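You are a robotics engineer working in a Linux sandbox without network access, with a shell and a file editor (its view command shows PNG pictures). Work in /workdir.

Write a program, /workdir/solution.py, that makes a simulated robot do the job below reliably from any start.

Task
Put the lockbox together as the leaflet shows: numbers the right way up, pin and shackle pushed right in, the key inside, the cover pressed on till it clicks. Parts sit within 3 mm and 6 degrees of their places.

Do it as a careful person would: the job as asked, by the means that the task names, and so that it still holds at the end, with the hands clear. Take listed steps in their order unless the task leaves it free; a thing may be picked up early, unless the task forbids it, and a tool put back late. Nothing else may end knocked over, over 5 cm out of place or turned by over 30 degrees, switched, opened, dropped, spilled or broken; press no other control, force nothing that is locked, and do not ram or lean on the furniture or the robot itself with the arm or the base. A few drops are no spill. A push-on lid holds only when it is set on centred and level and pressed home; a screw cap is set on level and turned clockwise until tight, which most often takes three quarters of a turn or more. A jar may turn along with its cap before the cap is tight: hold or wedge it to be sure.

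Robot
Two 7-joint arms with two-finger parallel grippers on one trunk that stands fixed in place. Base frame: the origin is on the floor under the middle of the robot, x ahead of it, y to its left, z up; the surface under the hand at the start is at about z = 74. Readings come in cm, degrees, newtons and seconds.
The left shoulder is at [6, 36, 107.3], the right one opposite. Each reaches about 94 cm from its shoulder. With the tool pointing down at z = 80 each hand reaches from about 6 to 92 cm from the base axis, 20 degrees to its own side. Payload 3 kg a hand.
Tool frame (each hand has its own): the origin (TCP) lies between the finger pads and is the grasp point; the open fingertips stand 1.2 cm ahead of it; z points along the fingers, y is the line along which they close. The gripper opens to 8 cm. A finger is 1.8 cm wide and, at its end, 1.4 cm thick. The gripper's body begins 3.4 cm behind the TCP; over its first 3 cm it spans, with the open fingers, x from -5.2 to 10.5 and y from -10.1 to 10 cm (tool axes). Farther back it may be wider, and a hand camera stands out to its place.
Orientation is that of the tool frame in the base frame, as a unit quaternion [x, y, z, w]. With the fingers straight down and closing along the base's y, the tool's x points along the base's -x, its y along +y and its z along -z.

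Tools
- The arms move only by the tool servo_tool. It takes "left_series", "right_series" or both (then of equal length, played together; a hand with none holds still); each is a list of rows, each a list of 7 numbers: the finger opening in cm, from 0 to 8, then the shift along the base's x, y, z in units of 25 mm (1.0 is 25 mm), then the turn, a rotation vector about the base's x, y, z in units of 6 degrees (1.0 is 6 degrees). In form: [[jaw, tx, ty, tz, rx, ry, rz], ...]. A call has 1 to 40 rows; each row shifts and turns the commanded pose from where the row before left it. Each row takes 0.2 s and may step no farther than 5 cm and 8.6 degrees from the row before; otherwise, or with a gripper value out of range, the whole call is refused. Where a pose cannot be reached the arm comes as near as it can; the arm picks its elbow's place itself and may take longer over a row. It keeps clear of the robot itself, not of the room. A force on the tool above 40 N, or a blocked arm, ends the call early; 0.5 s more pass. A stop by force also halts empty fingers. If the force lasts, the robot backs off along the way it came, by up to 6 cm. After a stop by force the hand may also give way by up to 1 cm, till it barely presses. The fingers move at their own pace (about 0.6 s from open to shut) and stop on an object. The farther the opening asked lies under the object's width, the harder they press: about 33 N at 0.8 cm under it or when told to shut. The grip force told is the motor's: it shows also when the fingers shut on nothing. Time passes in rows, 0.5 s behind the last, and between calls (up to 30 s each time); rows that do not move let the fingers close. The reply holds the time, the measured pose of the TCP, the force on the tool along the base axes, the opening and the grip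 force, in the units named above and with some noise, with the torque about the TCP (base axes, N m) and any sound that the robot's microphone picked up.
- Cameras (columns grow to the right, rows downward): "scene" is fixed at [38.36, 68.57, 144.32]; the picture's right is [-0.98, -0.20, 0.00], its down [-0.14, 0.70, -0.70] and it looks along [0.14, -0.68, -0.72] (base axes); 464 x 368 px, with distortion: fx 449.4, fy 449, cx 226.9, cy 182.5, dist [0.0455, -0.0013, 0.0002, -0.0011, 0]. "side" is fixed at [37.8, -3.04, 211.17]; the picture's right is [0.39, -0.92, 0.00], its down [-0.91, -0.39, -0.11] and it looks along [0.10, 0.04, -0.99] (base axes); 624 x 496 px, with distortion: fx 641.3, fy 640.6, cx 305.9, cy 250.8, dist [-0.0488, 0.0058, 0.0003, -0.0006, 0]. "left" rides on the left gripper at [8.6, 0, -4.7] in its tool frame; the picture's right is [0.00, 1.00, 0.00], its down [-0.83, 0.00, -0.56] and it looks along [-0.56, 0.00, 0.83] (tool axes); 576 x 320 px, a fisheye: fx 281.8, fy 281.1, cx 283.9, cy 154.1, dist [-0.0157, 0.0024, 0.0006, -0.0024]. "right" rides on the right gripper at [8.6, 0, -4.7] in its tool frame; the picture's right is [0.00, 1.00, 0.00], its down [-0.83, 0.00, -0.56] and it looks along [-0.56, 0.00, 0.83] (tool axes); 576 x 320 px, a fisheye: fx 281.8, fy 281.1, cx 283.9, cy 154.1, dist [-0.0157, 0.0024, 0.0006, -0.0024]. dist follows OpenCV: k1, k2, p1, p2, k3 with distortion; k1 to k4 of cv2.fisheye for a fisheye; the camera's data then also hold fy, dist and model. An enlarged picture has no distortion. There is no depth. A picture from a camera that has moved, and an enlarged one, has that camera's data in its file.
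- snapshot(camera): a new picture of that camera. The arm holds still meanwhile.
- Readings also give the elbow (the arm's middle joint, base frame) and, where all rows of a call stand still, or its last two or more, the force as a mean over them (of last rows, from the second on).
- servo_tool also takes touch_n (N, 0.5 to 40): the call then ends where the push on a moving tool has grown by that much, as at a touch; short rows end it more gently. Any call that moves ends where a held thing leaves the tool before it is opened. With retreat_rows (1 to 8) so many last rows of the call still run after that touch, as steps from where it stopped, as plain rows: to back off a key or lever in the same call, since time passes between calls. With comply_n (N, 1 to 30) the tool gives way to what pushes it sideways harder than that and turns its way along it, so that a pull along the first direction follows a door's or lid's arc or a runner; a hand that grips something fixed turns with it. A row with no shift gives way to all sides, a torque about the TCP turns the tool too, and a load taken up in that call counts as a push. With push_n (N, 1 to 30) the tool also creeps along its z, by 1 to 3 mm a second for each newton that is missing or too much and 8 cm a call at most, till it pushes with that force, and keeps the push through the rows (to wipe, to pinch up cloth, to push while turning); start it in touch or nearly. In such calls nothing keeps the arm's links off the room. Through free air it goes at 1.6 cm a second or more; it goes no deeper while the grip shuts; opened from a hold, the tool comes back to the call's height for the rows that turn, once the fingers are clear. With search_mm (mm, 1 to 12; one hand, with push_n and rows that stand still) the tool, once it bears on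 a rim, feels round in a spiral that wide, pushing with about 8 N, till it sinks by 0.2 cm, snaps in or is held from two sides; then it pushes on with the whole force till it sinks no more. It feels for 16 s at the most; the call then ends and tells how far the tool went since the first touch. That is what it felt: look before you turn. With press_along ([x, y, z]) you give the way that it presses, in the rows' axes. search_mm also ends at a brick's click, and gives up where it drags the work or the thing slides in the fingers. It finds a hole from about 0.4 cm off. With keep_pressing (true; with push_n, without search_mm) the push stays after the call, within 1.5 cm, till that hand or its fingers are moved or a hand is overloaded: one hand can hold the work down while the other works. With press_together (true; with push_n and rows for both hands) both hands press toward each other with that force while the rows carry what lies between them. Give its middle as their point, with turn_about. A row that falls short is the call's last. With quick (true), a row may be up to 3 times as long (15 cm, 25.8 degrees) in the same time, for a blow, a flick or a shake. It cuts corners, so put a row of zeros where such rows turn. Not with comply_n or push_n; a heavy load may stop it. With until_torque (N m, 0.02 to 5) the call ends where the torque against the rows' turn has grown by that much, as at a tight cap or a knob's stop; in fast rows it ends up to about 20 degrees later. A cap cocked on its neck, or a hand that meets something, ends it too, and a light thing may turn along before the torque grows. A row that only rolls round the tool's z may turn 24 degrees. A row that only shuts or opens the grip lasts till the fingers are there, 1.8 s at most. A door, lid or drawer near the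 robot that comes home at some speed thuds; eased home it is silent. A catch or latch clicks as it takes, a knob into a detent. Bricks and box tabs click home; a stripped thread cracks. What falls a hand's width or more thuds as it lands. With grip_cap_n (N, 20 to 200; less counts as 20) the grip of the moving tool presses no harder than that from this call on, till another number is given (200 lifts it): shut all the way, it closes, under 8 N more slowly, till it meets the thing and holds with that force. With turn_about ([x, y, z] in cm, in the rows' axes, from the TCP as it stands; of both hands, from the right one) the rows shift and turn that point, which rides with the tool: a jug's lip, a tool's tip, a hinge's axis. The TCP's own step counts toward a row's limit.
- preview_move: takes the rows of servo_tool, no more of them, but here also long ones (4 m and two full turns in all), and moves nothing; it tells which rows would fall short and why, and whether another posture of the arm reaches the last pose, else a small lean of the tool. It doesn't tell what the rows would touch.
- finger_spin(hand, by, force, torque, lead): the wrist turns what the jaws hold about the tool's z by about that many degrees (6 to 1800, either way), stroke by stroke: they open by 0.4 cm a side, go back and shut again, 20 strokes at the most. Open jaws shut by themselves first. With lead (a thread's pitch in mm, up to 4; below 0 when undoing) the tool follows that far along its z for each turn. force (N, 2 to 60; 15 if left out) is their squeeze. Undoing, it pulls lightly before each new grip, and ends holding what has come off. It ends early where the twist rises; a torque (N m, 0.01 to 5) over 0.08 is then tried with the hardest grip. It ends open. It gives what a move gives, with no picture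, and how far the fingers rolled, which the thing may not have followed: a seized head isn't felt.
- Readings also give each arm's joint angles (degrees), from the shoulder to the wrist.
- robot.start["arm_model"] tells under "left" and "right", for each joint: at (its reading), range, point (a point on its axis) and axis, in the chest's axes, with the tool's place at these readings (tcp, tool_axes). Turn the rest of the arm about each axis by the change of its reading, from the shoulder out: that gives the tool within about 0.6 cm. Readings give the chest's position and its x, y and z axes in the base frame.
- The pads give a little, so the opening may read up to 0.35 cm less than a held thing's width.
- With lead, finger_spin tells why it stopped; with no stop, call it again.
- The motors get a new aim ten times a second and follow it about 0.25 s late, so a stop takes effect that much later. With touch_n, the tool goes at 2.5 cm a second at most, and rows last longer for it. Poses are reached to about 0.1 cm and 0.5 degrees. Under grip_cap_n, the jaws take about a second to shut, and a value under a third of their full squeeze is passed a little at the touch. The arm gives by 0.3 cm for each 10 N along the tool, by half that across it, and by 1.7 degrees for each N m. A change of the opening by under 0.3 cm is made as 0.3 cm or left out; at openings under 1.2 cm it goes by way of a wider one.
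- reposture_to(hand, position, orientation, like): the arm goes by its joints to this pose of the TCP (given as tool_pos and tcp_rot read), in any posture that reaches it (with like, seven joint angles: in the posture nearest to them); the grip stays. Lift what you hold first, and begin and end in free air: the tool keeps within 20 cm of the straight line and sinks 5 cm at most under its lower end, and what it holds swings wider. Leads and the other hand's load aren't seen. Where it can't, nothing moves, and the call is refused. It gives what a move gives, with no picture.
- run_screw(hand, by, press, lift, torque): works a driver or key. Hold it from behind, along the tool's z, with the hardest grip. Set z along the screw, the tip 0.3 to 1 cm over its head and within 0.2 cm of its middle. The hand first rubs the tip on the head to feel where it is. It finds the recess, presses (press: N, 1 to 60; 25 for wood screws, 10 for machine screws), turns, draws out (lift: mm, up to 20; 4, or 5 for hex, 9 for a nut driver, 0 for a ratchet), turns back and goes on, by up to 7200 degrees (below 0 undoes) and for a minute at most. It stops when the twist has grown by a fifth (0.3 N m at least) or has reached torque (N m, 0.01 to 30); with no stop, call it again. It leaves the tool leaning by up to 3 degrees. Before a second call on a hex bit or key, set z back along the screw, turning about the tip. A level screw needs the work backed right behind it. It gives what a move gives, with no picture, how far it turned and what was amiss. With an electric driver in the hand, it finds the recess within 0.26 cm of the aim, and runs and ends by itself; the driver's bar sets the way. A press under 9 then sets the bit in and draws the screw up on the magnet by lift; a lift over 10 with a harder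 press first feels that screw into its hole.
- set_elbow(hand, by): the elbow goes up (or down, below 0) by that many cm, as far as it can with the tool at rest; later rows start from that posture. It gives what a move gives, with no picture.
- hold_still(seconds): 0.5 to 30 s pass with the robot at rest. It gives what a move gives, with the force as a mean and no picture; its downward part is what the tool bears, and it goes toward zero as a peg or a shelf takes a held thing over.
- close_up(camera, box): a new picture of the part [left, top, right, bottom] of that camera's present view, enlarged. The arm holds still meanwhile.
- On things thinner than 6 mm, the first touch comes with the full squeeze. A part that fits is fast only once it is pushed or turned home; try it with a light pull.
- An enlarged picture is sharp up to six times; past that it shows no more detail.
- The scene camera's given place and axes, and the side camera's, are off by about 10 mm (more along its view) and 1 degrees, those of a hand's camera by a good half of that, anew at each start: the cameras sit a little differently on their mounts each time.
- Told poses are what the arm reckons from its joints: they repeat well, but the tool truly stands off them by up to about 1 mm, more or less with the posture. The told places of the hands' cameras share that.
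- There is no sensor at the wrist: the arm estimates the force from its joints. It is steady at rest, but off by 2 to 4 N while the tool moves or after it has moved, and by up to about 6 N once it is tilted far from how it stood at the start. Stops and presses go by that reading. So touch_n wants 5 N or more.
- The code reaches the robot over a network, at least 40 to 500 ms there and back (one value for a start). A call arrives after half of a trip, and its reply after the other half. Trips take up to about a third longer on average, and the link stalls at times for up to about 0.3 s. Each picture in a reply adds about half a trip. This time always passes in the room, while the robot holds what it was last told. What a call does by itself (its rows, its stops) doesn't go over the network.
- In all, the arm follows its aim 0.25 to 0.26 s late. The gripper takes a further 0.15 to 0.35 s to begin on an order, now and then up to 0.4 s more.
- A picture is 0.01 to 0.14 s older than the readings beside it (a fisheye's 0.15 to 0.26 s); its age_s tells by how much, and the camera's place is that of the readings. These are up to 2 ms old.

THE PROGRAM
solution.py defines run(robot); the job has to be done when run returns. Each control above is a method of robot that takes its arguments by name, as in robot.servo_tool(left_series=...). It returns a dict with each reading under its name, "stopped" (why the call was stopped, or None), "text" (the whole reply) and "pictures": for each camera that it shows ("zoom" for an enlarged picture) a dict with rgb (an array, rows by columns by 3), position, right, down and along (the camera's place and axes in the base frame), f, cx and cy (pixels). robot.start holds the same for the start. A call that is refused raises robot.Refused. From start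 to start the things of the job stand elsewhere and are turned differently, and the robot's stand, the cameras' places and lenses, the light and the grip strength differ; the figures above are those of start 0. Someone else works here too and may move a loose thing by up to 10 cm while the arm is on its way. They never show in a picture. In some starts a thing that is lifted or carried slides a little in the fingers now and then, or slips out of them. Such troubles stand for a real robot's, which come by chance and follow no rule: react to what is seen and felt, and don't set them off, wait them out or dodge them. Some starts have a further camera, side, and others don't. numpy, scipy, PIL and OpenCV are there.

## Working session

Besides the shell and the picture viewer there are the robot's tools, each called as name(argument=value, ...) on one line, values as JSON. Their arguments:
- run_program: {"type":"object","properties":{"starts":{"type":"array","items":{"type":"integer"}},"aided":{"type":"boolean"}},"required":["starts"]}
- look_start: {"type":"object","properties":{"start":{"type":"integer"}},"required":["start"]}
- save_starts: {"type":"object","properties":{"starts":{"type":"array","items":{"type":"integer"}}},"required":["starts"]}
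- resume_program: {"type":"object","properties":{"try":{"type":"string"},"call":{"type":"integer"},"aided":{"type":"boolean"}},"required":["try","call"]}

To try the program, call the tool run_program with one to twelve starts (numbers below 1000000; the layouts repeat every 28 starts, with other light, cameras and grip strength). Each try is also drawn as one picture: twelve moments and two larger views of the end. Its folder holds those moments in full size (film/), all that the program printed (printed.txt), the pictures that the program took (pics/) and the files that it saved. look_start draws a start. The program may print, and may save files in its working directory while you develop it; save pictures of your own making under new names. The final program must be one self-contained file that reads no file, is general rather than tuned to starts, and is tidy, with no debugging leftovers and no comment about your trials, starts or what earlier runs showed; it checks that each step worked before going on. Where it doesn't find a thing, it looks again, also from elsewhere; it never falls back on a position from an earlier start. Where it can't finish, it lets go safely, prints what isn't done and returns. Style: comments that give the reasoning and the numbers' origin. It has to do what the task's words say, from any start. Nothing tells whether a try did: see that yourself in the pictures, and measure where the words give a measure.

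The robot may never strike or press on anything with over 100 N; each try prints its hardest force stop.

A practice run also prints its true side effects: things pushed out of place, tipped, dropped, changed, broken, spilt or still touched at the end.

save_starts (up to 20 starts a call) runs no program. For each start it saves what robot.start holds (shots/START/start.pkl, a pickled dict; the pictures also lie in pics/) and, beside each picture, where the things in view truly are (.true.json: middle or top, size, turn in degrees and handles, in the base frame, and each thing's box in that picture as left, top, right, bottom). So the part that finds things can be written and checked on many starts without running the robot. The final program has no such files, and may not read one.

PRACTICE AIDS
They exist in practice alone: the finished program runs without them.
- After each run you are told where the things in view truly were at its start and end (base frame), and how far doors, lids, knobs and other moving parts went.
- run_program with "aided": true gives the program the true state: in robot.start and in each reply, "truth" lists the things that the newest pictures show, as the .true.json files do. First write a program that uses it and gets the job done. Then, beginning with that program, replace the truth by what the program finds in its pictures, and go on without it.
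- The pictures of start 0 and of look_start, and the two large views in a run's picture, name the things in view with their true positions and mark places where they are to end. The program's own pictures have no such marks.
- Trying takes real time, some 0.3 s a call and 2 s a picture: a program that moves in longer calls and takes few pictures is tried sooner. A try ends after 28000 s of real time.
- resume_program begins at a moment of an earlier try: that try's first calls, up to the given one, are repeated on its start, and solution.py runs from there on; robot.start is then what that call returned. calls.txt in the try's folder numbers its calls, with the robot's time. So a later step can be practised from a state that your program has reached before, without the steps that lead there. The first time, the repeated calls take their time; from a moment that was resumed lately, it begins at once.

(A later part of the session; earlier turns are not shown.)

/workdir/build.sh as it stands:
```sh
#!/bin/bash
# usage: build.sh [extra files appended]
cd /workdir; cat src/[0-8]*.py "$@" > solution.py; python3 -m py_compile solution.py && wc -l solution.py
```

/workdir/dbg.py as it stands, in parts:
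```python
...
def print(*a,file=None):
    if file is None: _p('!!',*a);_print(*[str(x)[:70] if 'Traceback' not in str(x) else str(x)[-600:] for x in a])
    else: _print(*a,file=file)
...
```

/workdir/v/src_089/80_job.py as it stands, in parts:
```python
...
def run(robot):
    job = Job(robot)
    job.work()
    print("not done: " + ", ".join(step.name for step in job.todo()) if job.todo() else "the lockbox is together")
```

run_program(starts=[280,281,282,283,284,285])

```text
start 280: the program ran to its end; ended at 610 s after 447 calls; force stops 0; side effects: none; picture: runs/089_start280/film.png
truly, at the start (base frame, cm): lockbox case middle [60.7, 0.2, 75.9], turned 89.0 degrees; number wheel middle [49.8, -18.0, 75.5], turned -166.0 degrees; number wheel middle [44.5, -7.4, 75.5], turned -142.0 degrees; number wheel middle [57.9, 15.0, 75.5], turned -71.0 degrees; axle pin middle [59.7, -18.5, 75.5], turned -91.0 degrees; steel shackle middle [76.9, -18.9, 76.2], turned -68.0 degrees; door key middle [45.2, 4.3, 74.5], turned 174.0 degrees; lockbox cover middle [53.1, 33.0, 76.2], turned -178.0 degrees; cover rest block middle [54.1, 27.2, 75.2], turned -91.0 degrees; wheel holder middle [62.6, -14.4, 74.8], turned -91.0 degrees; leaflet middle [85.3, 12.0, 87.3], turned -89.0 degrees; shackle block middle [75.6, -19.4, 74.9], turned -68.0 degrees
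truly, at the end (base frame, cm): lockbox case middle [33.7, 3.7, 75.9], turned -14.0 degrees; number wheel middle [33.7, 3.9, 76.8], turned -14.0 degrees; number wheel middle [32.0, 4.4, 76.8], turned -14.0 degrees; number wheel middle [35.4, 3.5, 76.9], turned -14.0 degrees; axle pin middle [34.6, 3.7, 76.9], turned -14.0 degrees; steel shackle middle [35.8, 11.9, 76.0], turned -14.0 degrees; door key middle [32.5, -1.2, 76.5], turned -15.0 degrees; lockbox cover middle [33.7, 3.7, 77.9], turned -14.0 degrees; cover rest block middle [54.1, 27.2, 75.2], turned -91.0 degrees
the case isn't where it was seen; looking again
the lockbox is together

start 281: the program ran to its end; ended at 788 s after 555 calls; force stops 0; side effects: none; picture: runs/089_start281/film.png
truly, at the start (base frame, cm): lockbox case middle [69.4, 14.2, 75.9], turned 99.0 degrees; number wheel middle [68.0, 2.6, 75.5], turned -168.0 degrees; number wheel middle [62.6, 4.3, 75.5], turned -151.0 degrees; number wheel middle [71.3, -17.5, 75.5], turned 58.0 degrees; axle pin middle [40.6, -11.6, 74.5], turned 48.0 degrees; steel shackle middle [76.7, -5.0, 76.2], turned -77.0 degrees; door key middle [55.1, 24.1, 74.5], turned -18.0 degrees; lockbox cover middle [52.2, 30.1, 75.6], turned 22.0 degrees; cover rest block middle [67.0, 29.0, 75.2], turned -90.0 degrees; wheel holder middle [61.0, -15.0, 74.8], turned -90.0 degrees; shackle block middle [75.5, -5.3, 74.9], turned -77.0 degrees
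truly, at the end (base frame, cm): lockbox case middle [44.4, -0.1, 75.9], turned 98.0 degrees; number wheel middle [43.9, 1.7, 76.9], turned 98.0 degrees; number wheel middle [44.4, -1.9, 76.8], turned 98.0 degrees; number wheel middle [44.2, -0.1, 76.9], turned 98.0 degrees; axle pin middle [44.1, 0.8, 76.9], turned 98.0 degrees; steel shackle middle [36.0, -1.2, 76.0], turned 98.0 degrees; door key middle [49.4, 0.7, 76.5], turned 98.0 degrees; lockbox cover middle [44.4, -0.1, 77.9], turned 98.0 degrees
the lockbox is together

start 282: the program ran to its end; ended at 1380 s after 984 calls; force stops 0; side effects: none; picture: runs/089_start282/film.png
truly, at the start (base frame, cm): lockbox case middle [64.4, 7.2, 75.9], turned -59.0 degrees; number wheel middle [37.1, 3.4, 75.5], turned -150.0 degrees; number wheel middle [50.9, 9.8, 75.5], turned -157.0 degrees; number wheel middle [41.7, -15.0, 75.5], turned 178.0 degrees; axle pin middle [54.8, -28.9, 74.5], turned 93.0 degrees; steel shackle middle [70.5, -12.2, 76.2], turned -99.0 degrees; door key middle [50.3, 16.5, 74.5], turned 67.0 degrees; lockbox cover middle [63.4, 20.9, 75.2], turned 79.0 degrees; cover rest block middle [62.0, 34.0, 75.2], turned -90.0 degrees; shackle block middle [69.2, -12.0, 74.9], turned -99.0 degrees; wheel holder middle [56.0, -10.0, 74.8], turned -90.0 degrees; leaflet middle [88.7, 14.2, 87.3], turned -93.0 degrees
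truly, at the end (base frame, cm): lockbox case middle [35.8, -8.2, 75.9], turned -59.0 degrees; number wheel middle [35.0, -6.5, 76.9], turned -59.0 degrees; number wheel middle [36.9, -9.6, 76.8], turned -59.0 degrees; number wheel middle [36.0, -8.0, 76.8], turned -59.0 degrees; axle pin middle [36.5, -8.8, 76.9], turned -59.0 degrees; steel shackle middle [43.1, -3.8, 76.0], turned -59.0 degrees; door key middle [31.5, -10.8, 76.5], turned -59.0 degrees; lockbox cover middle [35.8, -8.2, 77.9], turned -59.0 degrees; cover rest block middle [62.0, 34.0, 75.2], turned -90.0 degrees
the left hand has lost what it held; looking again
the left hand has lost what it held; looking again
the left hand has lost what it held; looking again
the left hand has lost what it held; looking again
the left hand has lost what it held; looking again
the lockbox is together

start 283: the program ran to its end; ended at 753 s after 493 calls; force stops 0; side effects: none; picture: runs/089_start283/film.png
truly, at the start (base frame, cm): lockbox case middle [78.0, 6.8, 75.9], turned -64.0 degrees; number wheel middle [72.5, 17.1, 75.5], turned 87.0 degrees; number wheel middle [70.8, -25.5, 75.5], turned 99.0 degrees; number wheel middle [53.8, -7.1, 75.5], turned -175.0 degrees; axle pin middle [47.1, -20.7, 74.5], turned 31.0 degrees; steel shackle middle [82.3, -12.4, 76.2], turned -117.0 degrees; door key middle [53.6, 1.4, 74.5], turned -147.0 degrees; lockbox cover middle [69.7, 28.2, 76.4], turned -1.0 degrees; cover rest block middle [74.7, 32.7, 75.2], turned -67.0 degrees; wheel holder middle [66.0, -15.0, 74.8], turned -90.0 degrees
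truly, at the end (base frame, cm): lockbox case middle [41.9, 0.7, 75.9], turned -155.0 degrees; number wheel middle [40.4, -0.2, 76.8], turned -155.0 degrees; number wheel middle [42.0, 0.5, 76.9], turned -155.0 degrees; number wheel middle [43.6, 1.3, 76.8], turned -155.0 degrees; axle pin middle [41.2, 0.1, 76.9], turned -155.0 degrees; steel shackle middle [45.5, -6.9, 76.0], turned -155.0 degrees; door key middle [39.8, 5.3, 76.5], turned -155.0 degrees; lockbox cover middle [41.9, 0.7, 77.9], turned -155.0 degrees
the case isn't where it was seen; looking again
the lockbox is together

start 284: the program ran to its end; ended at 829 s after 571 calls; force stops 0; side effects: none; picture: runs/089_start284/film.png
truly, at the start (base frame, cm): lockbox case middle [40.5, -6.0, 75.9], turned 37.0 degrees; number wheel middle [64.5, 6.1, 75.5], turned -132.0 degrees; number wheel middle [43.6, -21.0, 75.5], turned -7.0 degrees; number wheel middle [53.6, -27.7, 75.5], turned 116.0 degrees; axle pin middle [52.9, -16.3, 75.5], turned -82.0 degrees; steel shackle middle [70.7, -8.3, 76.2], turned -91.0 degrees; door key middle [45.3, 14.4, 74.5], turned -152.0 degrees; lockbox cover middle [63.2, 24.6, 76.5], turned 8.0 degrees; wheel holder middle [55.2, -11.8, 74.8], turned -82.0 degrees; cover rest block middle [67.7, 26.8, 75.2], turned -96.0 degrees; leaflet middle [89.1, 2.1, 87.3], turned -87.0 degrees; shackle block middle [69.3, -8.3, 74.9], turned -91.0 degrees
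truly, at the end (base frame, cm): lockbox case middle [39.1, -7.4, 75.9], turned 37.0 degrees; number wheel middle [40.4, -6.2, 76.8], turned 37.0 degrees; number wheel middle [39.0, -7.2, 76.9], turned 37.0 degrees; number wheel middle [37.6, -8.3, 76.9], turned 37.0 degrees; axle pin middle [39.6, -6.7, 76.9], turned 38.0 degrees; steel shackle middle [33.9, -0.7, 76.0], turned 37.0 degrees; door key middle [42.3, -11.5, 76.5], turned 37.0 degrees; lockbox cover middle [39.1, -7.4, 77.9], turned 38.0 degrees
the left hand has lost what it held; looking again
the lockbox is together

start 285: the program ran to its end; ended at 910 s after 638 calls; force stops 0; side effects: none; picture: runs/089_start285/film.png
truly, at the start (base frame, cm): lockbox case middle [63.2, 16.8, 75.9], turned 180.0 degrees; number wheel middle [61.5, -28.3, 75.5], turned -144.0 degrees; number wheel middle [78.0, -9.3, 75.5], turned 82.0 degrees; number wheel middle [62.1, 5.2, 75.5], turned 179.0 degrees; axle pin middle [52.2, -30.5, 74.5], turned -78.0 degrees; steel shackle middle [88.1, -23.4, 76.2], turned -75.0 degrees; door key middle [76.3, 11.7, 74.5], turned 48.0 degrees; lockbox cover middle [76.6, 26.3, 76.5], turned -86.0 degrees; wheel holder middle [71.0, -20.0, 74.8], turned -90.0 degrees; cover rest block middle [76.6, 26.3, 75.2], turned -86.0 degrees; shackle block middle [86.8, -23.8, 74.9], turned -75.0 degrees
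truly, at the end (base frame, cm): lockbox case middle [43.9, 0.4, 75.9], turned -165.0 degrees; number wheel middle [45.8, 0.7, 76.9], turned -165.0 degrees; number wheel middle [42.3, -0.3, 76.8], turned -165.0 degrees; number wheel middle [44.0, 0.2, 76.9], turned -165.0 degrees; axle pin middle [43.2, -0.1, 76.9], turned -165.0 degrees; steel shackle middle [46.1, -7.8, 76.0], turned -165.0 degrees; door key middle [42.8, 5.3, 76.5], turned -163.0 degrees; lockbox cover middle [43.9, 0.4, 77.9], turned -165.0 degrees
the left hand has lost what it held; looking again
the left hand has lost what it held; looking again
the lockbox is together
```

```bash
cd /workdir; grep -h "s real" runs/089*/dbg.txt; grep "PLAN\|taken\|left the tool\|held" runs/089_start282/dbg.txt | cut -c1-150
```

```text
[447] 610s real 385s cpu 65s peak 370 MB pics 94
[555] 788s real 448s cpu 60s peak 404 MB pics 118
[984] 1380s real 783s cpu 177s peak 411 MB pics 195
[493] 753s real 427s cpu 63s peak 372 MB pics 96
[571] 829s real 465s cpu 65s peak 404 MB pics 108
[638] 910s real 490s cpu 68s peak 416 MB pics 131
[78] 97s PLAN wheel 1 : case at [64.4  7.2] -59, left arm, cost 1.8 (grip 0 lean 0) -> [36. -8.] -59
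[97] 151s   taken, width 7.8
[105] 167s PLAN wheel 1 : wheel at [37.2  3.4] 29, left arm, cost 0.2 (grip 0 lean 0) 
[108] 170s PLAN wheel 1 : wheel at [37.1  3.5] -149, left arm, cost 0.2 (grip 0 lean 0) 
[122] 191s   taken, width 2.98
[127] 198s   held wheel 0.77 [ 0.04  0.01 -0.02 -0.   -0.29 -0.09]
[139] 214s PLAN wheel 2 : wheel at [ 41.6 -15.1] -2, left arm, cost 0.2 (grip 0 lean 0) 
[144] 220s PLAN wheel 2 : wheel at [ 41.7 -14.9] 178, right arm, cost 1.4 (grip 1 lean 11) -> [ 46. -12.] 163
[163] 248s   taken, width 2.98
[170] 260s PLAN wheel 2 : wheel at [ 46. -12.] 163, left arm, cost 0.2 (grip 0 lean 0) 
[188] 286s    stop stopped in row 5 (left hand): the held thing left the tool; the commanded pose is now the  []
[188] 288s !! the left hand has lost what it held; looking again
[270] 378s PLAN wheel 2 : wheel at [49.4 -0.4] 165, left arm, cost 0.1 (grip 0 lean 0) 
[279] 413s PLAN wheel 2 : wheel at [49.4 -0.4] 163, left arm, cost 0.1 (grip 0 lean 0) 
[289] 426s   taken, width 2.98
[291] 426s    stop stopped in row 10 (left hand): the held thing left the tool; the commanded pose is now the []
[291] 428s !! the left hand has lost what it held; looking again
[373] 516s PLAN wheel 2 : wheel at [46.  -5.5] 167, right arm, cost 3.7 (grip 3 lean 0) -> [42.  4.] -132
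[388] 557s   taken, width 2.98
[397] 576s PLAN wheel 2 : wheel at [42.  4.] -132, right arm, cost 1.5 (grip 1 lean 47) -> [42.  4.] 152
[411] 595s   taken, width 2.98
[420] 613s PLAN wheel 2 : wheel at [42.  4.] 152, left arm, cost 0.1 (grip 0 lean 0) 
[429] 633s PLAN wheel 2 : wheel at [42.1  4.1] -29, left arm, cost 0.1 (grip 0 lean 0) 
[436] 641s    stop stopped in row 5 (left hand): the held thing left the tool; the commanded pose is now the  []
[436] 643s !! the left hand has lost what it held; looking again
[512] 726s PLAN wheel 2 : wheel at [42.3  4.1] 149, left arm, cost 0.1 (grip 0 lean 0) 
[520] 760s PLAN wheel 2 : wheel at [42.1  4.1] -29, left arm, cost 0.1 (grip 0 lean 0) 
[536] 782s   taken, width 2.98
[541] 789s   held wheel 0.82 [-0.    0.01  0.03 -0.   -0.39 -0.15]
[557] 806s PLAN wheel 3 : wheel at [50.9  9.8] 21, left arm, cost 1.4 (grip 1 lean 0) -> [46.  6.] -53
[562] 812s PLAN wheel 3 : wheel at [50.9  9.8] -156, left arm, cost 1.4 (grip 1 lean 0) -> [46.  6.] 128
[571] 824s   taken, width 1.19
[576] 835s PLAN wheel 3 : wheel at [46.  6.] 128, left arm, cost 0.1 (grip 0 lean 0) 
[589] 852s   taken, width 2.96
[591] 852s    stop stopped in row 8 (left hand): the held thing left the tool; the commanded pose is now the  []
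[591] 854s !! the left hand has lost what it held; looking again
[671] 941s PLAN wheel 3 : wheel at [46.4  1.5] 153, left arm, cost 0.1 (grip 0 lean 0) 
[678] 976s PLAN wheel 3 : wheel at [46.4  1.5] 155, left arm, cost 0.1 (grip 0 lean 0) 
[687] 988s   taken, width 2.98
[692] 995s   held wheel 0.79 [ 0.04  0.01  0.01 -0.   -0.03 -0.01]
[709] 1013s PLAN pin : pin at [ 54.7 -29. ] 93, right arm, cost 0.3 (grip 0 lean 0) 
[729] 1041s   taken, width 1.2
[734] 1049s   held pin 0.93 [ 0.02 -0.01  0.01  0.    1.19 -0.06]
[761] 1080s PLAN shackle : shackle at [ 70.8 -12.3] -99, right arm, cost 0.4 (grip 0 lean 0) 
[775] 1098s   taken, width 5.1
[780] 1106s   held shackle 0.89 [-0.02 -0.02 -0.03 -0.32 -0.29  0.13]
[804] 1132s PLAN key : key at [50.4 16.6] 66, left arm, cost 0.1 (grip 0 lean 0) 
[821] 1156s   taken, width 2.5
[826] 1163s   held key 0.76 [ 0.05 -0.    0.02  0.03 -0.19  0.53]
[852] 1189s PLAN cover : cover at [63.4 20.9] 79, left arm, cost 0.2 (grip 0 lean 5) 
[865] 1207s    stop stopped in row 5 (left hand): the held thing left the tool; the commanded pose is now the  []
[865] 1208s !! the left hand has lost what it held; looking again
[940] 1302s PLAN cover : cover at [63.4 20.9] 78, left arm, cost 0.2 (grip 0 lean 5) 
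[956] 1337s   taken, width 1.27
[961] 1346s   held cover 0.83 [-0.02  0.02 -0.03  0.25  0.35  0.07]
```

View /workdir/runs/089_start282/film.png

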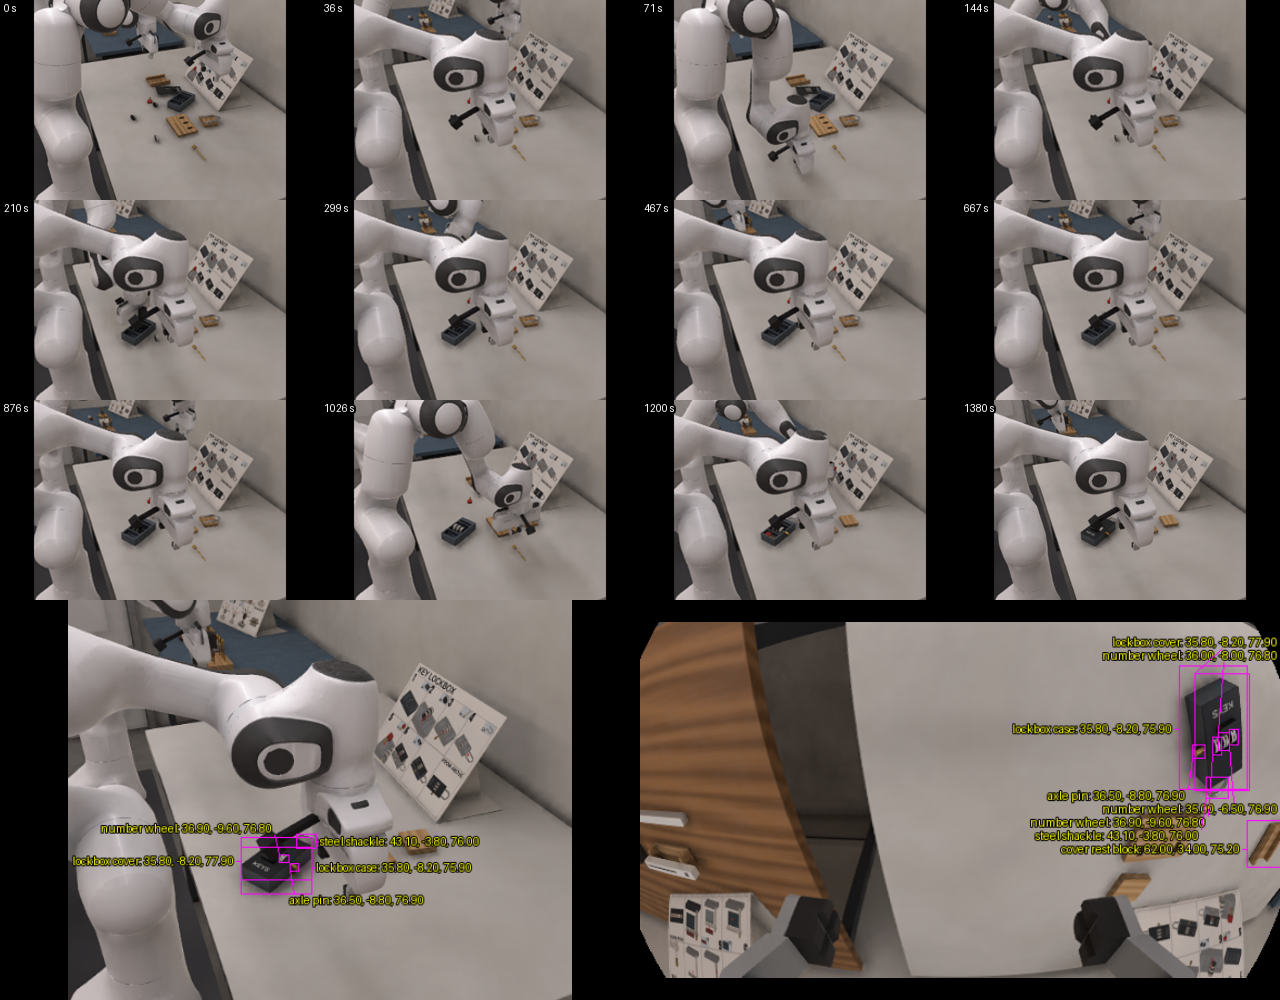

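```bash
cd /workdir; ./build.sh; cp solution.py v/final_090.py; md5sum solution.py; awk 'length>120{print FNR": "length}' solution.py; grep -n "open(\|pickle\|imwrite\|imread\|truth\|_ST\b" solution.py; grep -n "print(" solution.py; grep -n -A16 "def topple" solution.py; grep -n -A14 "def toppling" solution.py
```

```text
2283 solution.py
6ab3afcd2e4dbba50952935492e35638  solution.py
1098:def footprint(T, low, high, margin=0.0):
1221:            self.wood &= ~footprint(*thing.box(), 1.0 if thing.T[2, 3] > self.table + 2 else 0.6)
1223:            self.bare |= footprint(*thing.box(), 1.0) & self.top
1244:        return any(footprint(*cover.box())[cells(inner)].any() and cover.T[2, 3] > thing.T[2, 3]
1266:            support = footprint(unpropped.T, low, unpropped.part.high, 0.3 if unpropped.part is COVER else 2.5)
1289:            risk += 60 * near(footprint(*self.case.box()), min(radius, 2.0) - 0.2)
1535:        taken = footprint(step.at(C), step.part.low, step.part.high, ELBOW_ROOM - 0.5)
1545:                heights[footprint(step.at(scene.case.T, step.way), step.part.low, step.part.high)] = np.inf
1588:        taken = footprint(*thing.box(), ELBOW_ROOM)
1847:                if thing.rest.lift is not None and self.scene.wood[footprint(*thing.box(), 1.2)].any():
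2185:            print(f"there is no way to get at the {step.name}; looking again")
2202:            print(f"the {step.name if self.scene.case else 'case'} is nowhere that a hand could take it")
2230:        near = footprint(*self.scene.case.box(), 2.5)
2234:        move, near = self.planner().aside(thing), footprint(*thing.box(), 2.5)
2273:                print(f"{trouble}; looking again")
2283:    print("not done: " + ", ".join(step.name for step in job.todo()) if job.todo() else "the lockbox is together")
2212:    def topple(self):
2213-        """A fallen key that is seen from afar time and again, but never fits from close by, doesn't lie flat."""
2214-        seen = [T for rest, T in self.doubted if rest is KEY_LYING]
2215-        key = next((Thing(KEY, KEY_LYING, A) for A, B in itertools.combinations(seen, 2)
2216-                    if math.dist(carry(A, KEY_LYING.anchor), carry(B, KEY_LYING.anchor)) < 2), None)
2217-        if key:
2218-            self.doubted = [(rest, T) for rest, T in self.doubted if rest is not KEY_LYING]
2219-            self.scene.add(key)
2220-            # It stands 5.6 cm high on its head and 2.5 on its edge. Pushed much lower down, it would only slide.
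2221-            for arm, start, end in filter(None, (self.planner().toppling(key, height) for height in (3.8, 2.15))):
2222-                arm.jaw = 0.0
2223-                self.travel(arm, raised(start, 3))
2224-                if self.lower(arm, start, 0.3):
2225-                    arm.go(start, end, step=2.5)
2226-                arm.go(raised(arm.T, 4), step=0.6)
2227-
2228-    def leans_on_case(self, part):
1625:    def toppling(self, key, height):
1626-        """An arm and two poses between which its shut fingertips push at a key's head from the side, if there is
1627-        room: rather against its face, and toward open table."""
1628-        heights, head = self.scene.heights([key]), carry(key.T, KEY_LYING.anchor)
1629-        room = self.scene.room(heights).clip(max=3)
1630-        ways = [shift(*head[:2], self.scene.table + height + TIP) @ turn(Z, yaw) for yaw in range(0, 360, 15)]
1631-        ways.sort(key=lambda way: 3 * abs(way[:3, 0] @ key.T[:3, 0]) - room[cells(carry(way, 3 * X))])
1632-        for way, arm, yaw in itertools.product(ways, self.arms, (0, 180)):
1633-            ends = [way @ hand_pose(x * X, yaw) for x in (-3.2, 1.5)]
1634-            if all(has_room(arm, between(*ends, share), 0.0, heights) for share in (0, 0.5, 1)):
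1635-                return arm, *ends
1636-        return None
1637-
1638-    def free_picks(self):
1639-        """How each loose thing could be taken, were the case and the other wheels out of the way."""
```

run_program(starts=[286,287,288,289,290,291])

```text
start 286: the program ran to its end; ended at 713 s after 483 calls; force stops 0; side effects: none; picture: runs/090_start286/film.png
truly, at the start (base frame, cm): lockbox case middle [75.2, 12.6, 75.9], turned 67.0 degrees; number wheel middle [46.0, -13.4, 75.5], turned 0.0 degrees; number wheel middle [59.9, 21.6, 75.5], turned -146.0 degrees; number wheel middle [76.2, -19.2, 75.5], turned -80.0 degrees; axle pin middle [64.5, -23.9, 74.5], turned 126.0 degrees; steel shackle middle [77.1, -7.7, 76.2], turned -98.0 degrees; door key middle [54.7, 27.9, 74.5], turned -12.0 degrees; lockbox cover middle [66.8, 37.2, 76.3], turned 157.0 degrees; cover rest block middle [64.7, 43.7, 75.2], turned -100.0 degrees; wheel holder middle [61.0, -5.0, 74.8], turned -90.0 degrees; shackle block middle [75.8, -7.5, 74.9], turned -98.0 degrees
truly, at the end (base frame, cm): lockbox case middle [43.6, -0.3, 75.9], turned -53.0 degrees; number wheel middle [43.7, -0.2, 76.8], turned -53.0 degrees; number wheel middle [42.6, 1.2, 76.9], turned -53.0 degrees; number wheel middle [44.8, -1.6, 76.8], turned -53.0 degrees; axle pin middle [44.3, -0.9, 76.9], turned -53.0 degrees; steel shackle middle [50.3, 4.8, 76.0], turned -53.0 degrees; door key middle [39.4, -3.3, 76.5], turned -54.0 degrees; lockbox cover middle [43.6, -0.3, 77.9], turned -53.0 degrees; cover rest block middle [64.7, 43.7, 75.2], turned -100.0 degrees
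the right hand has lost what it held; looking again
the lockbox is together

start 287: the program ran to its end; ended at 1282 s after 728 calls; force stops 0; side effects: none; picture: runs/090_start287/film.png
truly, at the start (base frame, cm): lockbox case middle [42.6, -1.7, 75.9], turned 163.0 degrees; number wheel middle [42.0, -13.6, 75.5], turned 43.0 degrees; number wheel middle [72.0, 3.2, 75.5], turned 101.0 degrees; number wheel middle [72.2, 6.6, 75.5], turned 86.0 degrees; axle pin middle [60.9, -26.7, 74.5], turned -128.0 degrees; steel shackle middle [75.6, -7.8, 76.2], turned -71.0 degrees; door key middle [58.8, 14.7, 74.5], turned -86.0 degrees; lockbox cover middle [71.0, 29.1, 76.5], turned 78.0 degrees; wheel holder middle [61.0, -10.0, 74.8], turned -90.0 degrees; cover rest block middle [65.6, 30.6, 75.2], turned -82.0 degrees; shackle block middle [74.4, -8.2, 74.9], turned -71.0 degrees
truly, at the end (base frame, cm): lockbox case middle [43.9, 0.4, 75.9], turned -151.0 degrees; number wheel middle [45.6, 1.1, 76.8], turned -151.0 degrees; number wheel middle [42.4, -0.6, 76.8], turned -151.0 degrees; number wheel middle [44.0, 0.2, 76.9], turned -151.0 degrees; axle pin middle [43.2, -0.2, 76.9], turned -151.0 degrees; steel shackle middle [47.9, -7.0, 76.0], turned -151.0 degrees; door key middle [41.4, 4.8, 76.5], turned -152.0 degrees; lockbox cover middle [43.9, 0.4, 77.9], turned -151.0 degrees
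the right hand has lost what it held; looking again
the left hand has lost what it held; looking again
the left hand has lost what it held; looking again
the lockbox is together

start 288: the program ran to its end; ended at 596 s after 418 calls; force stops 0; side effects: none; picture: runs/090_start288/film.png
truly, at the start (base frame, cm): lockbox case middle [75.0, -3.7, 75.9], turned 161.0 degrees; number wheel middle [65.0, 7.7, 75.5], turned 150.0 degrees; number wheel middle [82.3, -31.7, 75.5], turned -41.0 degrees; number wheel middle [62.8, -9.9, 75.5], turned -122.0 degrees; axle pin middle [68.0, -37.6, 74.5], turned 156.0 degrees; steel shackle middle [87.4, -21.3, 76.2], turned -86.0 degrees; door key middle [72.6, 9.4, 74.5], turned -21.0 degrees; lockbox cover middle [69.4, 26.1, 76.5], turned 123.0 degrees; wheel holder middle [66.0, -25.0, 74.8], turned -90.0 degrees
truly, at the end (base frame, cm): lockbox case middle [43.7, -0.2, 75.9], turned -48.0 degrees; number wheel middle [43.8, 0.0, 76.8], turned -48.0 degrees; number wheel middle [45.0, -1.4, 76.8], turned -48.0 degrees; number wheel middle [42.6, 1.3, 76.9], turned -48.0 degrees; axle pin middle [44.5, -0.7, 76.9], turned -48.0 degrees; steel shackle middle [50.0, 5.4, 76.0], turned -48.0 degrees; door key middle [39.9, -3.6, 76.5], turned -48.0 degrees; lockbox cover middle [43.7, -0.2, 77.9], turned -48.0 degrees
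the lockbox is together

start 289: the program ran to its end; ended at 842 s after 619 calls; force stops 0; side effects: none; picture: runs/090_start289/film.png
truly, at the start (base frame, cm): lockbox case middle [49.8, 3.1, 75.9], turned -104.0 degrees; number wheel middle [65.1, 9.8, 75.5], turned -151.0 degrees; number wheel middle [68.9, 4.3, 75.5], turned 138.0 degrees; number wheel middle [67.7, -0.5, 75.5], turned 130.0 degrees; axle pin middle [56.4, -29.6, 74.5], turned -13.0 degrees; steel shackle middle [74.2, -13.0, 76.2], turned -87.0 degrees; door key middle [54.7, 17.2, 74.5], turned -65.0 degrees; lockbox cover middle [54.6, 23.6, 76.3], turned -34.0 degrees; cover rest block middle [56.1, 29.8, 75.2], turned -101.0 degrees; wheel holder middle [61.0, -15.0, 74.8], turned -90.0 degrees; shackle block middle [72.9, -13.0, 74.9], turned -87.0 degrees
truly, at the end (base frame, cm): lockbox case middle [43.6, 0.2, 75.9], turned -59.0 degrees; number wheel middle [42.9, 1.9, 76.8], turned -59.0 degrees; number wheel middle [44.7, -1.2, 76.8], turned -59.0 degrees; number wheel middle [43.8, 0.3, 76.8], turned -59.0 degrees; axle pin middle [44.2, -0.5, 76.9], turned -59.0 degrees; steel shackle middle [50.9, 4.5, 76.0], turned -59.0 degrees; door key middle [39.3, -2.3, 76.5], turned -60.0 degrees; lockbox cover middle [43.6, 0.2, 77.9], turned -59.0 degrees; cover rest block middle [56.1, 29.8, 75.2], turned -101.0 degrees
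the fingers were stopped on their way to the wheel; looking again
the lockbox is together

start 290: the program ran to its end; ended at 753 s after 548 calls; force stops 0; side effects: none; picture: runs/090_start290/film.png
truly, at the start (base frame, cm): lockbox case middle [42.7, -19.1, 75.9], turned 169.0 degrees; number wheel middle [57.5, -5.9, 75.5], turned -169.0 degrees; number wheel middle [49.9, -5.9, 75.5], turned -13.0 degrees; number wheel middle [50.9, -11.3, 75.5], turned -133.0 degrees; axle pin middle [32.3, -28.4, 74.5], turned 95.0 degrees; steel shackle middle [73.5, -14.8, 76.2], turned -92.0 degrees; door key middle [63.7, 10.0, 74.5], turned -35.0 degrees; lockbox cover middle [52.1, 20.9, 76.5], turned -100.0 degrees; wheel holder middle [56.0, -25.0, 74.8], turned -90.0 degrees; cover rest block middle [52.1, 20.9, 75.2], turned -100.0 degrees; leaflet middle [93.1, -5.6, 87.3], turned -84.0 degrees; shackle block middle [72.1, -14.7, 74.9], turned -92.0 degrees
truly, at the end (base frame, cm): lockbox case middle [44.3, 2.1, 75.9], turned 110.0 degrees; number wheel middle [44.7, 0.3, 76.9], turned 110.0 degrees; number wheel middle [43.5, 3.7, 76.9], turned 110.0 degrees; number wheel middle [44.1, 2.0, 76.9], turned 110.0 degrees; axle pin middle [43.8, 2.8, 76.9], turned 110.0 degrees; steel shackle middle [36.3, -0.8, 76.0], turned 110.0 degrees; door key middle [49.1, 3.8, 76.5], turned 110.0 degrees; lockbox cover middle [44.3, 2.1, 77.9], turned 110.0 degrees; wheel holder middle [56.0, -25.0, 74.8], turned -90.0 degrees; cover rest block middle [52.1, 20.9, 75.2], turned -100.0 degrees
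the left hand has lost what it held; looking again
the lockbox is together

start 291: the program ran to its end; ended at 643 s after 422 calls; force stops 0; side effects: none; picture: runs/090_start291/film.png
truly, at the start (base frame, cm): lockbox case middle [58.7, 9.5, 75.9], turned -26.0 degrees; number wheel middle [68.9, 3.6, 75.5], turned 136.0 degrees; number wheel middle [73.8, 5.8, 75.5], turned 117.0 degrees; number wheel middle [78.7, -22.6, 75.5], turned 48.0 degrees; axle pin middle [46.8, -5.2, 74.5], turned -74.0 degrees; steel shackle middle [75.6, -11.3, 76.2], turned -96.0 degrees; door key middle [60.4, 24.2, 74.5], turned 171.0 degrees; lockbox cover middle [78.3, 31.1, 76.2], turned -45.0 degrees; wheel holder middle [61.0, -10.0, 74.8], turned -90.0 degrees; cover rest block middle [74.6, 36.0, 75.2], turned -77.0 degrees; shackle block middle [74.2, -11.2, 74.9], turned -96.0 degrees
truly, at the end (base frame, cm): lockbox case middle [37.6, 1.8, 75.9], turned -27.0 degrees; number wheel middle [37.6, 1.9, 76.8], turned -27.0 degrees; number wheel middle [39.2, 1.1, 76.9], turned -27.0 degrees; number wheel middle [36.0, 2.8, 76.8], turned -27.0 degrees; axle pin middle [38.5, 1.6, 76.9], turned -26.0 degrees; steel shackle middle [41.4, 9.3, 76.0], turned -27.0 degrees; door key middle [35.4, -2.7, 76.5], turned -26.0 degrees; lockbox cover middle [37.6, 1.8, 77.9], turned -27.0 degrees
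the lockbox is together
```

run_program(starts=[292,293,294,295,296,297])

```text
start 292: the program ran to its end; ended at 751 s after 448 calls; force stops 0; side effects: none; picture: runs/091_start292/film.png
truly, at the start (base frame, cm): lockbox case middle [69.7, 14.8, 75.9], turned -4.0 degrees; number wheel middle [82.4, 25.5, 75.5], turned 152.0 degrees; number wheel middle [83.3, 17.7, 75.5], turned 180.0 degrees; number wheel middle [52.3, 13.9, 75.5], turned -4.0 degrees; axle pin middle [56.6, -15.1, 74.5], turned -112.0 degrees; steel shackle middle [79.2, -7.9, 76.2], turned -61.0 degrees; door key middle [50.8, 32.9, 74.5], turned 176.0 degrees; lockbox cover middle [64.1, 33.3, 75.9], turned 50.0 degrees; cover rest block middle [72.0, 39.0, 75.2], turned -90.0 degrees; wheel holder middle [66.0, -5.0, 74.8], turned -90.0 degrees; shackle block middle [78.1, -8.6, 74.9], turned -61.0 degrees
truly, at the end (base frame, cm): lockbox case middle [44.0, 0.2, 75.9], turned -138.0 degrees; number wheel middle [44.1, 0.1, 76.8], turned -138.0 degrees; number wheel middle [42.8, -1.1, 76.8], turned -138.0 degrees; number wheel middle [45.5, 1.3, 76.9], turned -138.0 degrees; axle pin middle [43.5, -0.5, 76.9], turned -138.0 degrees; steel shackle middle [49.7, -6.0, 76.0], turned -138.0 degrees; door key middle [40.6, 4.0, 76.5], turned -137.0 degrees; lockbox cover middle [44.0, 0.2, 77.9], turned -138.0 degrees
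the lockbox is together

start 293: the program ran to its end; ended at 736 s after 548 calls; force stops 0; side effects: none; picture: runs/091_start293/film.png
truly, at the start (base frame, cm): lockbox case middle [68.3, -3.0, 75.9], turned -90.0 degrees; number wheel middle [58.7, -12.7, 75.5], turned 133.0 degrees; number wheel middle [57.0, -2.3, 75.5], turned 152.0 degrees; number wheel middle [56.2, -7.4, 75.5], turned 60.0 degrees; axle pin middle [53.6, -36.8, 74.5], turned -8.0 degrees; steel shackle middle [77.2, -21.5, 76.2], turned -75.0 degrees; door key middle [49.9, 0.3, 74.5], turned -60.0 degrees; lockbox cover middle [53.0, 20.0, 76.5], turned -108.0 degrees; wheel holder middle [56.0, -25.0, 74.8], turned -90.0 degrees; cover rest block middle [53.0, 20.0, 75.2], turned -108.0 degrees; shackle block middle [76.0, -21.8, 74.9], turned -75.0 degrees; leaflet middle [94.2, 0.5, 87.3], turned -92.0 degrees
truly, at the end (base frame, cm): lockbox case middle [36.1, 1.9, 75.9], turned 1.0 degrees; number wheel middle [34.4, 2.0, 76.9], turned 1.0 degrees; number wheel middle [37.9, 2.1, 76.8], turned 1.0 degrees; number wheel middle [36.1, 2.1, 76.8], turned 1.0 degrees; axle pin middle [37.0, 2.1, 76.9], turned 1.0 degrees; steel shackle middle [35.9, 10.3, 76.0], turned 1.0 degrees; door key middle [36.2, -3.2, 76.5], turned 1.0 degrees; lockbox cover middle [36.1, 1.9, 77.9], turned 1.0 degrees; wheel holder middle [56.0, -25.0, 74.8], turned -90.0 degrees; cover rest block middle [53.0, 20.0, 75.2], turned -108.0 degrees
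the left hand has lost what it held; looking again
the lockbox is together

start 294: the program ran to its end; ended at 702 s after 437 calls; force stops 0; side effects: none; picture: runs/091_start294/film.png
truly, at the start (base frame, cm): lockbox case middle [71.4, 4.9, 75.9], turned -110.0 degrees; number wheel middle [85.4, 8.1, 75.5], turned 78.0 degrees; number wheel middle [55.1, 7.1, 75.5], turned -100.0 degrees; number wheel middle [78.4, -27.1, 75.5], turned 180.0 degrees; axle pin middle [57.5, -19.7, 74.5], turned -125.0 degrees; steel shackle middle [84.7, -13.0, 76.2], turned -97.0 degrees; door key middle [67.3, 19.8, 74.5], turned -35.0 degrees; lockbox cover middle [81.0, 26.0, 76.4], turned -125.0 degrees; wheel holder middle [71.0, -15.0, 74.8], turned -90.0 degrees; shackle block middle [83.4, -12.9, 74.9], turned -97.0 degrees
truly, at the end (base frame, cm): lockbox case middle [43.9, 0.6, 75.9], turned -156.0 degrees; number wheel middle [42.4, -0.3, 76.8], turned -156.0 degrees; number wheel middle [45.6, 1.2, 76.8], turned -156.0 degrees; number wheel middle [44.0, 0.4, 76.8], turned -156.0 degrees; axle pin middle [43.2, 0.1, 76.9], turned -156.0 degrees; steel shackle middle [47.4, -7.1, 76.0], turned -156.0 degrees; door key middle [41.7, 5.2, 76.5], turned -156.0 degrees; lockbox cover middle [43.9, 0.6, 77.9], turned -156.0 degrees
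the lockbox is together

start 295: the program ran to its end; ended at 1017 s after 624 calls; force stops 0; side effects: none; picture: runs/091_start295/film.png
truly, at the start (base frame, cm): lockbox case middle [44.2, -6.4, 75.9], turned -151.0 degrees; number wheel middle [79.3, -3.7, 75.5], turned -167.0 degrees; number wheel middle [66.6, 7.4, 75.5], turned -121.0 degrees; number wheel middle [65.7, -7.7, 75.5], turned 153.0 degrees; axle pin middle [45.8, -25.4, 74.5], turned -137.0 degrees; steel shackle middle [77.1, -20.9, 76.2], turned -96.0 degrees; door key middle [52.7, 11.8, 74.5], turned -135.0 degrees; lockbox cover middle [59.3, 23.7, 76.4], turned 65.0 degrees; wheel holder middle [61.0, -20.0, 74.8], turned -90.0 degrees; cover rest block middle [55.3, 26.2, 75.2], turned -111.0 degrees; shackle block middle [75.7, -20.7, 74.9], turned -96.0 degrees; leaflet middle [97.3, 3.6, 87.3], turned -95.0 degrees
truly, at the end (base frame, cm): lockbox case middle [44.0, -6.1, 75.9], turned -151.0 degrees; number wheel middle [42.6, -7.2, 76.8], turned -151.0 degrees; number wheel middle [44.1, -6.3, 76.8], turned -151.0 degrees; number wheel middle [45.7, -5.4, 76.8], turned -151.0 degrees; axle pin middle [43.3, -6.8, 76.9], turned -150.0 degrees; steel shackle middle [48.2, -13.5, 76.0], turned -151.0 degrees; door key middle [41.6, -1.6, 76.5], turned -150.0 degrees; lockbox cover middle [44.0, -6.1, 77.9], turned -151.0 degrees; cover rest block middle [55.3, 26.2, 75.2], turned -111.0 degrees
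the right hand has lost what it held; looking again
the left hand has lost what it held; looking again
the lockbox is together

start 296: the program ran to its end; ended at 916 s after 599 calls; force stops 0; side effects: none; picture: runs/091_start296/film.png
truly, at the start (base frame, cm): lockbox case middle [71.7, 7.7, 75.9], turned 170.0 degrees; number wheel middle [55.6, 5.4, 75.5], turned 96.0 degrees; number wheel middle [61.7, 2.3, 75.5], turned 159.0 degrees; number wheel middle [53.6, -13.6, 75.5], turned -17.0 degrees; axle pin middle [57.8, -29.9, 74.5], turned 33.0 degrees; steel shackle middle [80.9, -19.5, 76.2], turned -105.0 degrees; door key middle [61.9, 8.8, 74.5], turned 147.0 degrees; lockbox cover middle [70.2, 31.7, 76.3], turned 155.0 degrees; wheel holder middle [66.0, -15.0, 74.8], turned -90.0 degrees; cover rest block middle [69.7, 26.3, 75.2], turned -107.0 degrees; shackle block middle [79.6, -19.1, 74.9], turned -105.0 degrees
truly, at the end (base frame, cm): lockbox case middle [43.1, -0.4, 75.9], turned -56.0 degrees; number wheel middle [43.2, -0.3, 76.8], turned -56.0 degrees; number wheel middle [44.2, -1.7, 76.9], turned -56.0 degrees; number wheel middle [42.2, 1.2, 76.8], turned -56.0 degrees; axle pin middle [43.8, -1.0, 76.9], turned -56.0 degrees; steel shackle middle [50.1, 4.3, 76.0], turned -56.0 degrees; door key middle [38.9, -3.2, 76.5], turned -56.0 degrees; lockbox cover middle [43.1, -0.4, 77.9], turned -56.0 degrees
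the right hand has lost what it held; looking again
the left hand has lost what it held; looking again
the lockbox is together

start 297: the program ran to its end; ended at 1952 s after 1336 calls; force stops 0; side effects: none; picture: runs/091_start297/film.png
truly, at the start (base frame, cm): lockbox case middle [55.7, 7.9, 75.9], turned -32.0 degrees; number wheel middle [74.4, 19.6, 75.5], turned -84.0 degrees; number wheel middle [76.8, -18.9, 75.5], turned -24.0 degrees; number wheel middle [58.4, -28.6, 75.5], turned -159.0 degrees; axle pin middle [31.4, -19.5, 74.5], turned 37.0 degrees; steel shackle middle [70.6, -7.5, 76.2], turned -110.0 degrees; door key middle [43.9, 16.0, 74.5], turned 110.0 degrees; lockbox cover middle [57.7, 37.5, 76.1], turned 178.0 degrees; wheel holder middle [56.0, -15.0, 74.8], turned -90.0 degrees; cover rest block middle [53.6, 31.7, 75.2], turned -96.0 degrees; shackle block middle [69.3, -7.1, 74.9], turned -110.0 degrees; leaflet middle [91.8, 16.6, 87.3], turned -82.0 degrees
truly, at the end (base frame, cm): lockbox case middle [44.3, 0.1, 75.9], turned 104.0 degrees; number wheel middle [43.7, 1.7, 76.8], turned 104.0 degrees; number wheel middle [44.1, 0.0, 76.8], turned 104.0 degrees; number wheel middle [44.5, -1.7, 76.9], turned 104.0 degrees; axle pin middle [43.8, 0.9, 76.9], turned 104.0 degrees; steel shackle middle [36.1, -1.9, 76.0], turned 104.0 degrees; door key middle [49.2, 1.3, 76.5], turned 104.0 degrees; lockbox cover middle [44.3, 0.1, 77.9], turned 104.0 degrees; cover rest block middle [53.6, 31.7, 75.2], turned -96.0 degrees
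the left hand has lost what it held; looking again
the left hand has lost what it held; looking again
the left hand has lost what it held; looking again
the left hand has lost what it held; looking again
the left hand has lost what it held; looking again
the shackle has slid far in the fingers; looking again
the right hand has lost what it held; looking again
the left hand has lost what it held; looking again
the lockbox is together
```

```bash
cd /workdir; ls runs/091_start297 runs/091_start297/film; tail -5 runs/091_start297/printed.txt | cut -c1-300; grep -l "truly" -r runs/091_start297 --include=*.txt --include=*.json | head -3; cat mont.py; python3 - <<'E'
import glob,subprocess
fs=[]
for d in sorted(glob.glob('runs/09[01]_start*')):
    fs.append(sorted(glob.glob(d+'/pics/*_zoom.png'),key=lambda f:int(f.split('/')[-1].split('_')[0]))[-1])
subprocess.run(['python3','mont.py','v/final12.png','4','380']+fs)
E
```

```text
runs/091_start297:
calls.txt
film
film.png
pics
printed.txt
solution.py

runs/091_start297/film:
00_0s.png
01_42s.png
02_99s.png
03_180s.png
04_290s.png
05_453s.png
06_693s.png
07_902s.png
08_1131s.png
09_1324s.png
10_1637s.png
11_1952s.png
the left hand has lost what it held; looking again
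the shackle has slid far in the fingers; looking again
the right hand has lost what it held; looking again
the left hand has lost what it held; looking again
the lockbox is together
import sys,cv2,numpy as np
def mont(files,out,n=3,size=None):
    ims=[cv2.imread(f) if isinstance(f,str) else f for f in files]
    if size: ims=[cv2.resize(i,None,fx=size/i.shape[1],fy=size/i.shape[1],interpolation=cv2.INTER_AREA if size<i.shape[1] else cv2.INTER_CUBIC) for i in ims]
    H=max(i.shape[0] for i in ims);W=max(i.shape[1] for i in ims)
    n=min(n,len(ims))
    M=np.zeros((H*((len(ims)+n-1)//n),W*n,3),np.uint8)
    for k,i in enumerate(ims): M[k//n*H:k//n*H+i.shape[0],k%n*W:k%n*W+i.shape[1]]=i
    cv2.imwrite(out,M)
if __name__=='__main__':
    mont(sys.argv[4:],sys.argv[1],int(sys.argv[2]),int(sys.argv[3]))
```

```bash
cd /workdir; cat > chk.py <<'E'
import numpy as np,sys
# start: case, wheels x3, pin, shackle, key, cover as (x,y,yaw), copied from the true end poses
R={286:[(43.6,-.3,-53),(43.7,-.2,-53),(42.6,1.2,-53),(44.8,-1.6,-53),(44.3,-.9,-53),(50.3,4.8,-53),(39.4,-3.3,-54),(43.6,-.3,-53)],
287:[(43.9,.4,-151),(45.6,1.1,-151),(42.4,-.6,-151),(44,.2,-151),(43.2,-.2,-151),(47.9,-7,-151),(41.4,4.8,-152),(43.9,.4,-151)],
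288:[(43.7,-.2,-48),(43.8,0,-48),(45,-1.4,-48),(42.6,1.3,-48),(44.5,-.7,-48),(50,5.4,-48),(39.9,-3.6,-48),(43.7,-.2,-48)],
289:[(43.6,.2,-59),(42.9,1.9,-59),(44.7,-1.2,-59),(43.8,.3,-59),(44.2,-.5,-59),(50.9,4.5,-59),(39.3,-2.3,-60),(43.6,.2,-59)],
290:[(44.3,2.1,110),(44.7,.3,110),(43.5,3.7,110),(44.1,2,110),(43.8,2.8,110),(36.3,-.8,110),(49.1,3.8,110),(44.3,2.1,110)],
291:[(37.6,1.8,-27),(37.6,1.9,-27),(39.2,1.1,-27),(36,2.8,-27),(38.5,1.6,-26),(41.4,9.3,-27),(35.4,-2.7,-26),(37.6,1.8,-27)],
292:[(44,.2,-138),(44.1,.1,-138),(42.8,-1.1,-138),(45.5,1.3,-138),(43.5,-.5,-138),(49.7,-6,-138),(40.6,4,-137),(44,.2,-138)],
293:[(36.1,1.9,1),(34.4,2,1),(37.9,2.1,1),(36.1,2.1,1),(37,2.1,1),(35.9,10.3,1),(36.2,-3.2,1),(36.1,1.9,1)],
294:[(43.9,.6,-156),(42.4,-.3,-156),(45.6,1.2,-156),(44,.4,-156),(43.2,.1,-156),(47.4,-7.1,-156),(41.7,5.2,-156),(43.9,.6,-156)],
295:[(44,-6.1,-151),(42.6,-7.2,-151),(44.1,-6.3,-151),(45.7,-5.4,-151),(43.3,-6.8,-150),(48.2,-13.5,-151),(41.6,-1.6,-150),(44,-6.1,-151)],
296:[(43.1,-.4,-56),(43.2,-.3,-56),(44.2,-1.7,-56),(42.2,1.2,-56),(43.8,-1,-56),(50.1,4.3,-56),(38.9,-3.2,-56),(43.1,-.4,-56)],
297:[(44.3,.1,104),(43.7,1.7,104),(44.1,0,104),(44.5,-1.7,104),(43.8,.9,104),(36.1,-1.9,104),(49.2,1.3,104),(44.3,.1,104)]}
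H=np.array([(-1.8,.2),(0,.2),(1.8,.2),(.85,.2),(0,8.42),(0,-5.1),(0,0)])
for s,r in R.items():
    r=np.array(r,float);a=np.radians(r[0,2]);p=(r[1:,:2]-r[0,:2])@np.array([[np.cos(a),-np.sin(a)],[np.sin(a),np.cos(a)]])
    p[:3]=p[:3][p[:3,0].argsort()];print(s,'mm off',(10*np.linalg.norm(p-H,axis=1)).round(1),'deg',abs(r[1:,2]-r[0,2]).max())
E
python3 chk.py
```

```text
286 mm off [1.  0.6 0.5 0.5 0.4 1.4 0. ] deg 1.0
287 mm off [0.3 0.3 0.5 0.6 0.9 0.7 0. ] deg 1.0
288 mm off [0.5 0.8 0.5 0.8 0.5 0.2 0. ] deg 0.0
289 mm off [0.8 0.3 0.4 0.7 0.9 1.5 0. ] deg 1.0
290 mm off [0.5 0.3 0.2 0.4 0.9 0.4 0. ] deg 0.0
291 mm off [0.9 1.2 1.1 0.5 0.2 1.2 0. ] deg 1.0
292 mm off [0.5 0.6 0.5 0.2 0.9 0.2 0. ] deg 1.0
293 mm off [1.2 0.  0.3 0.6 0.6 0.1 0. ] deg 0.0
294 mm off [0.6 0.3 0.6 0.3 0.8 1.4 0. ] deg 0.0
295 mm off [0.3 0.3 0.9 1.3 1.2 0.8 0. ] deg 1.0
296 mm off [0.6 0.7 1.1 0.6 0.2 0.6 0. ] deg 0.0
297 mm off [0.4 0.5 1.  1.  0.5 0.6 0. ] deg 0.0
```

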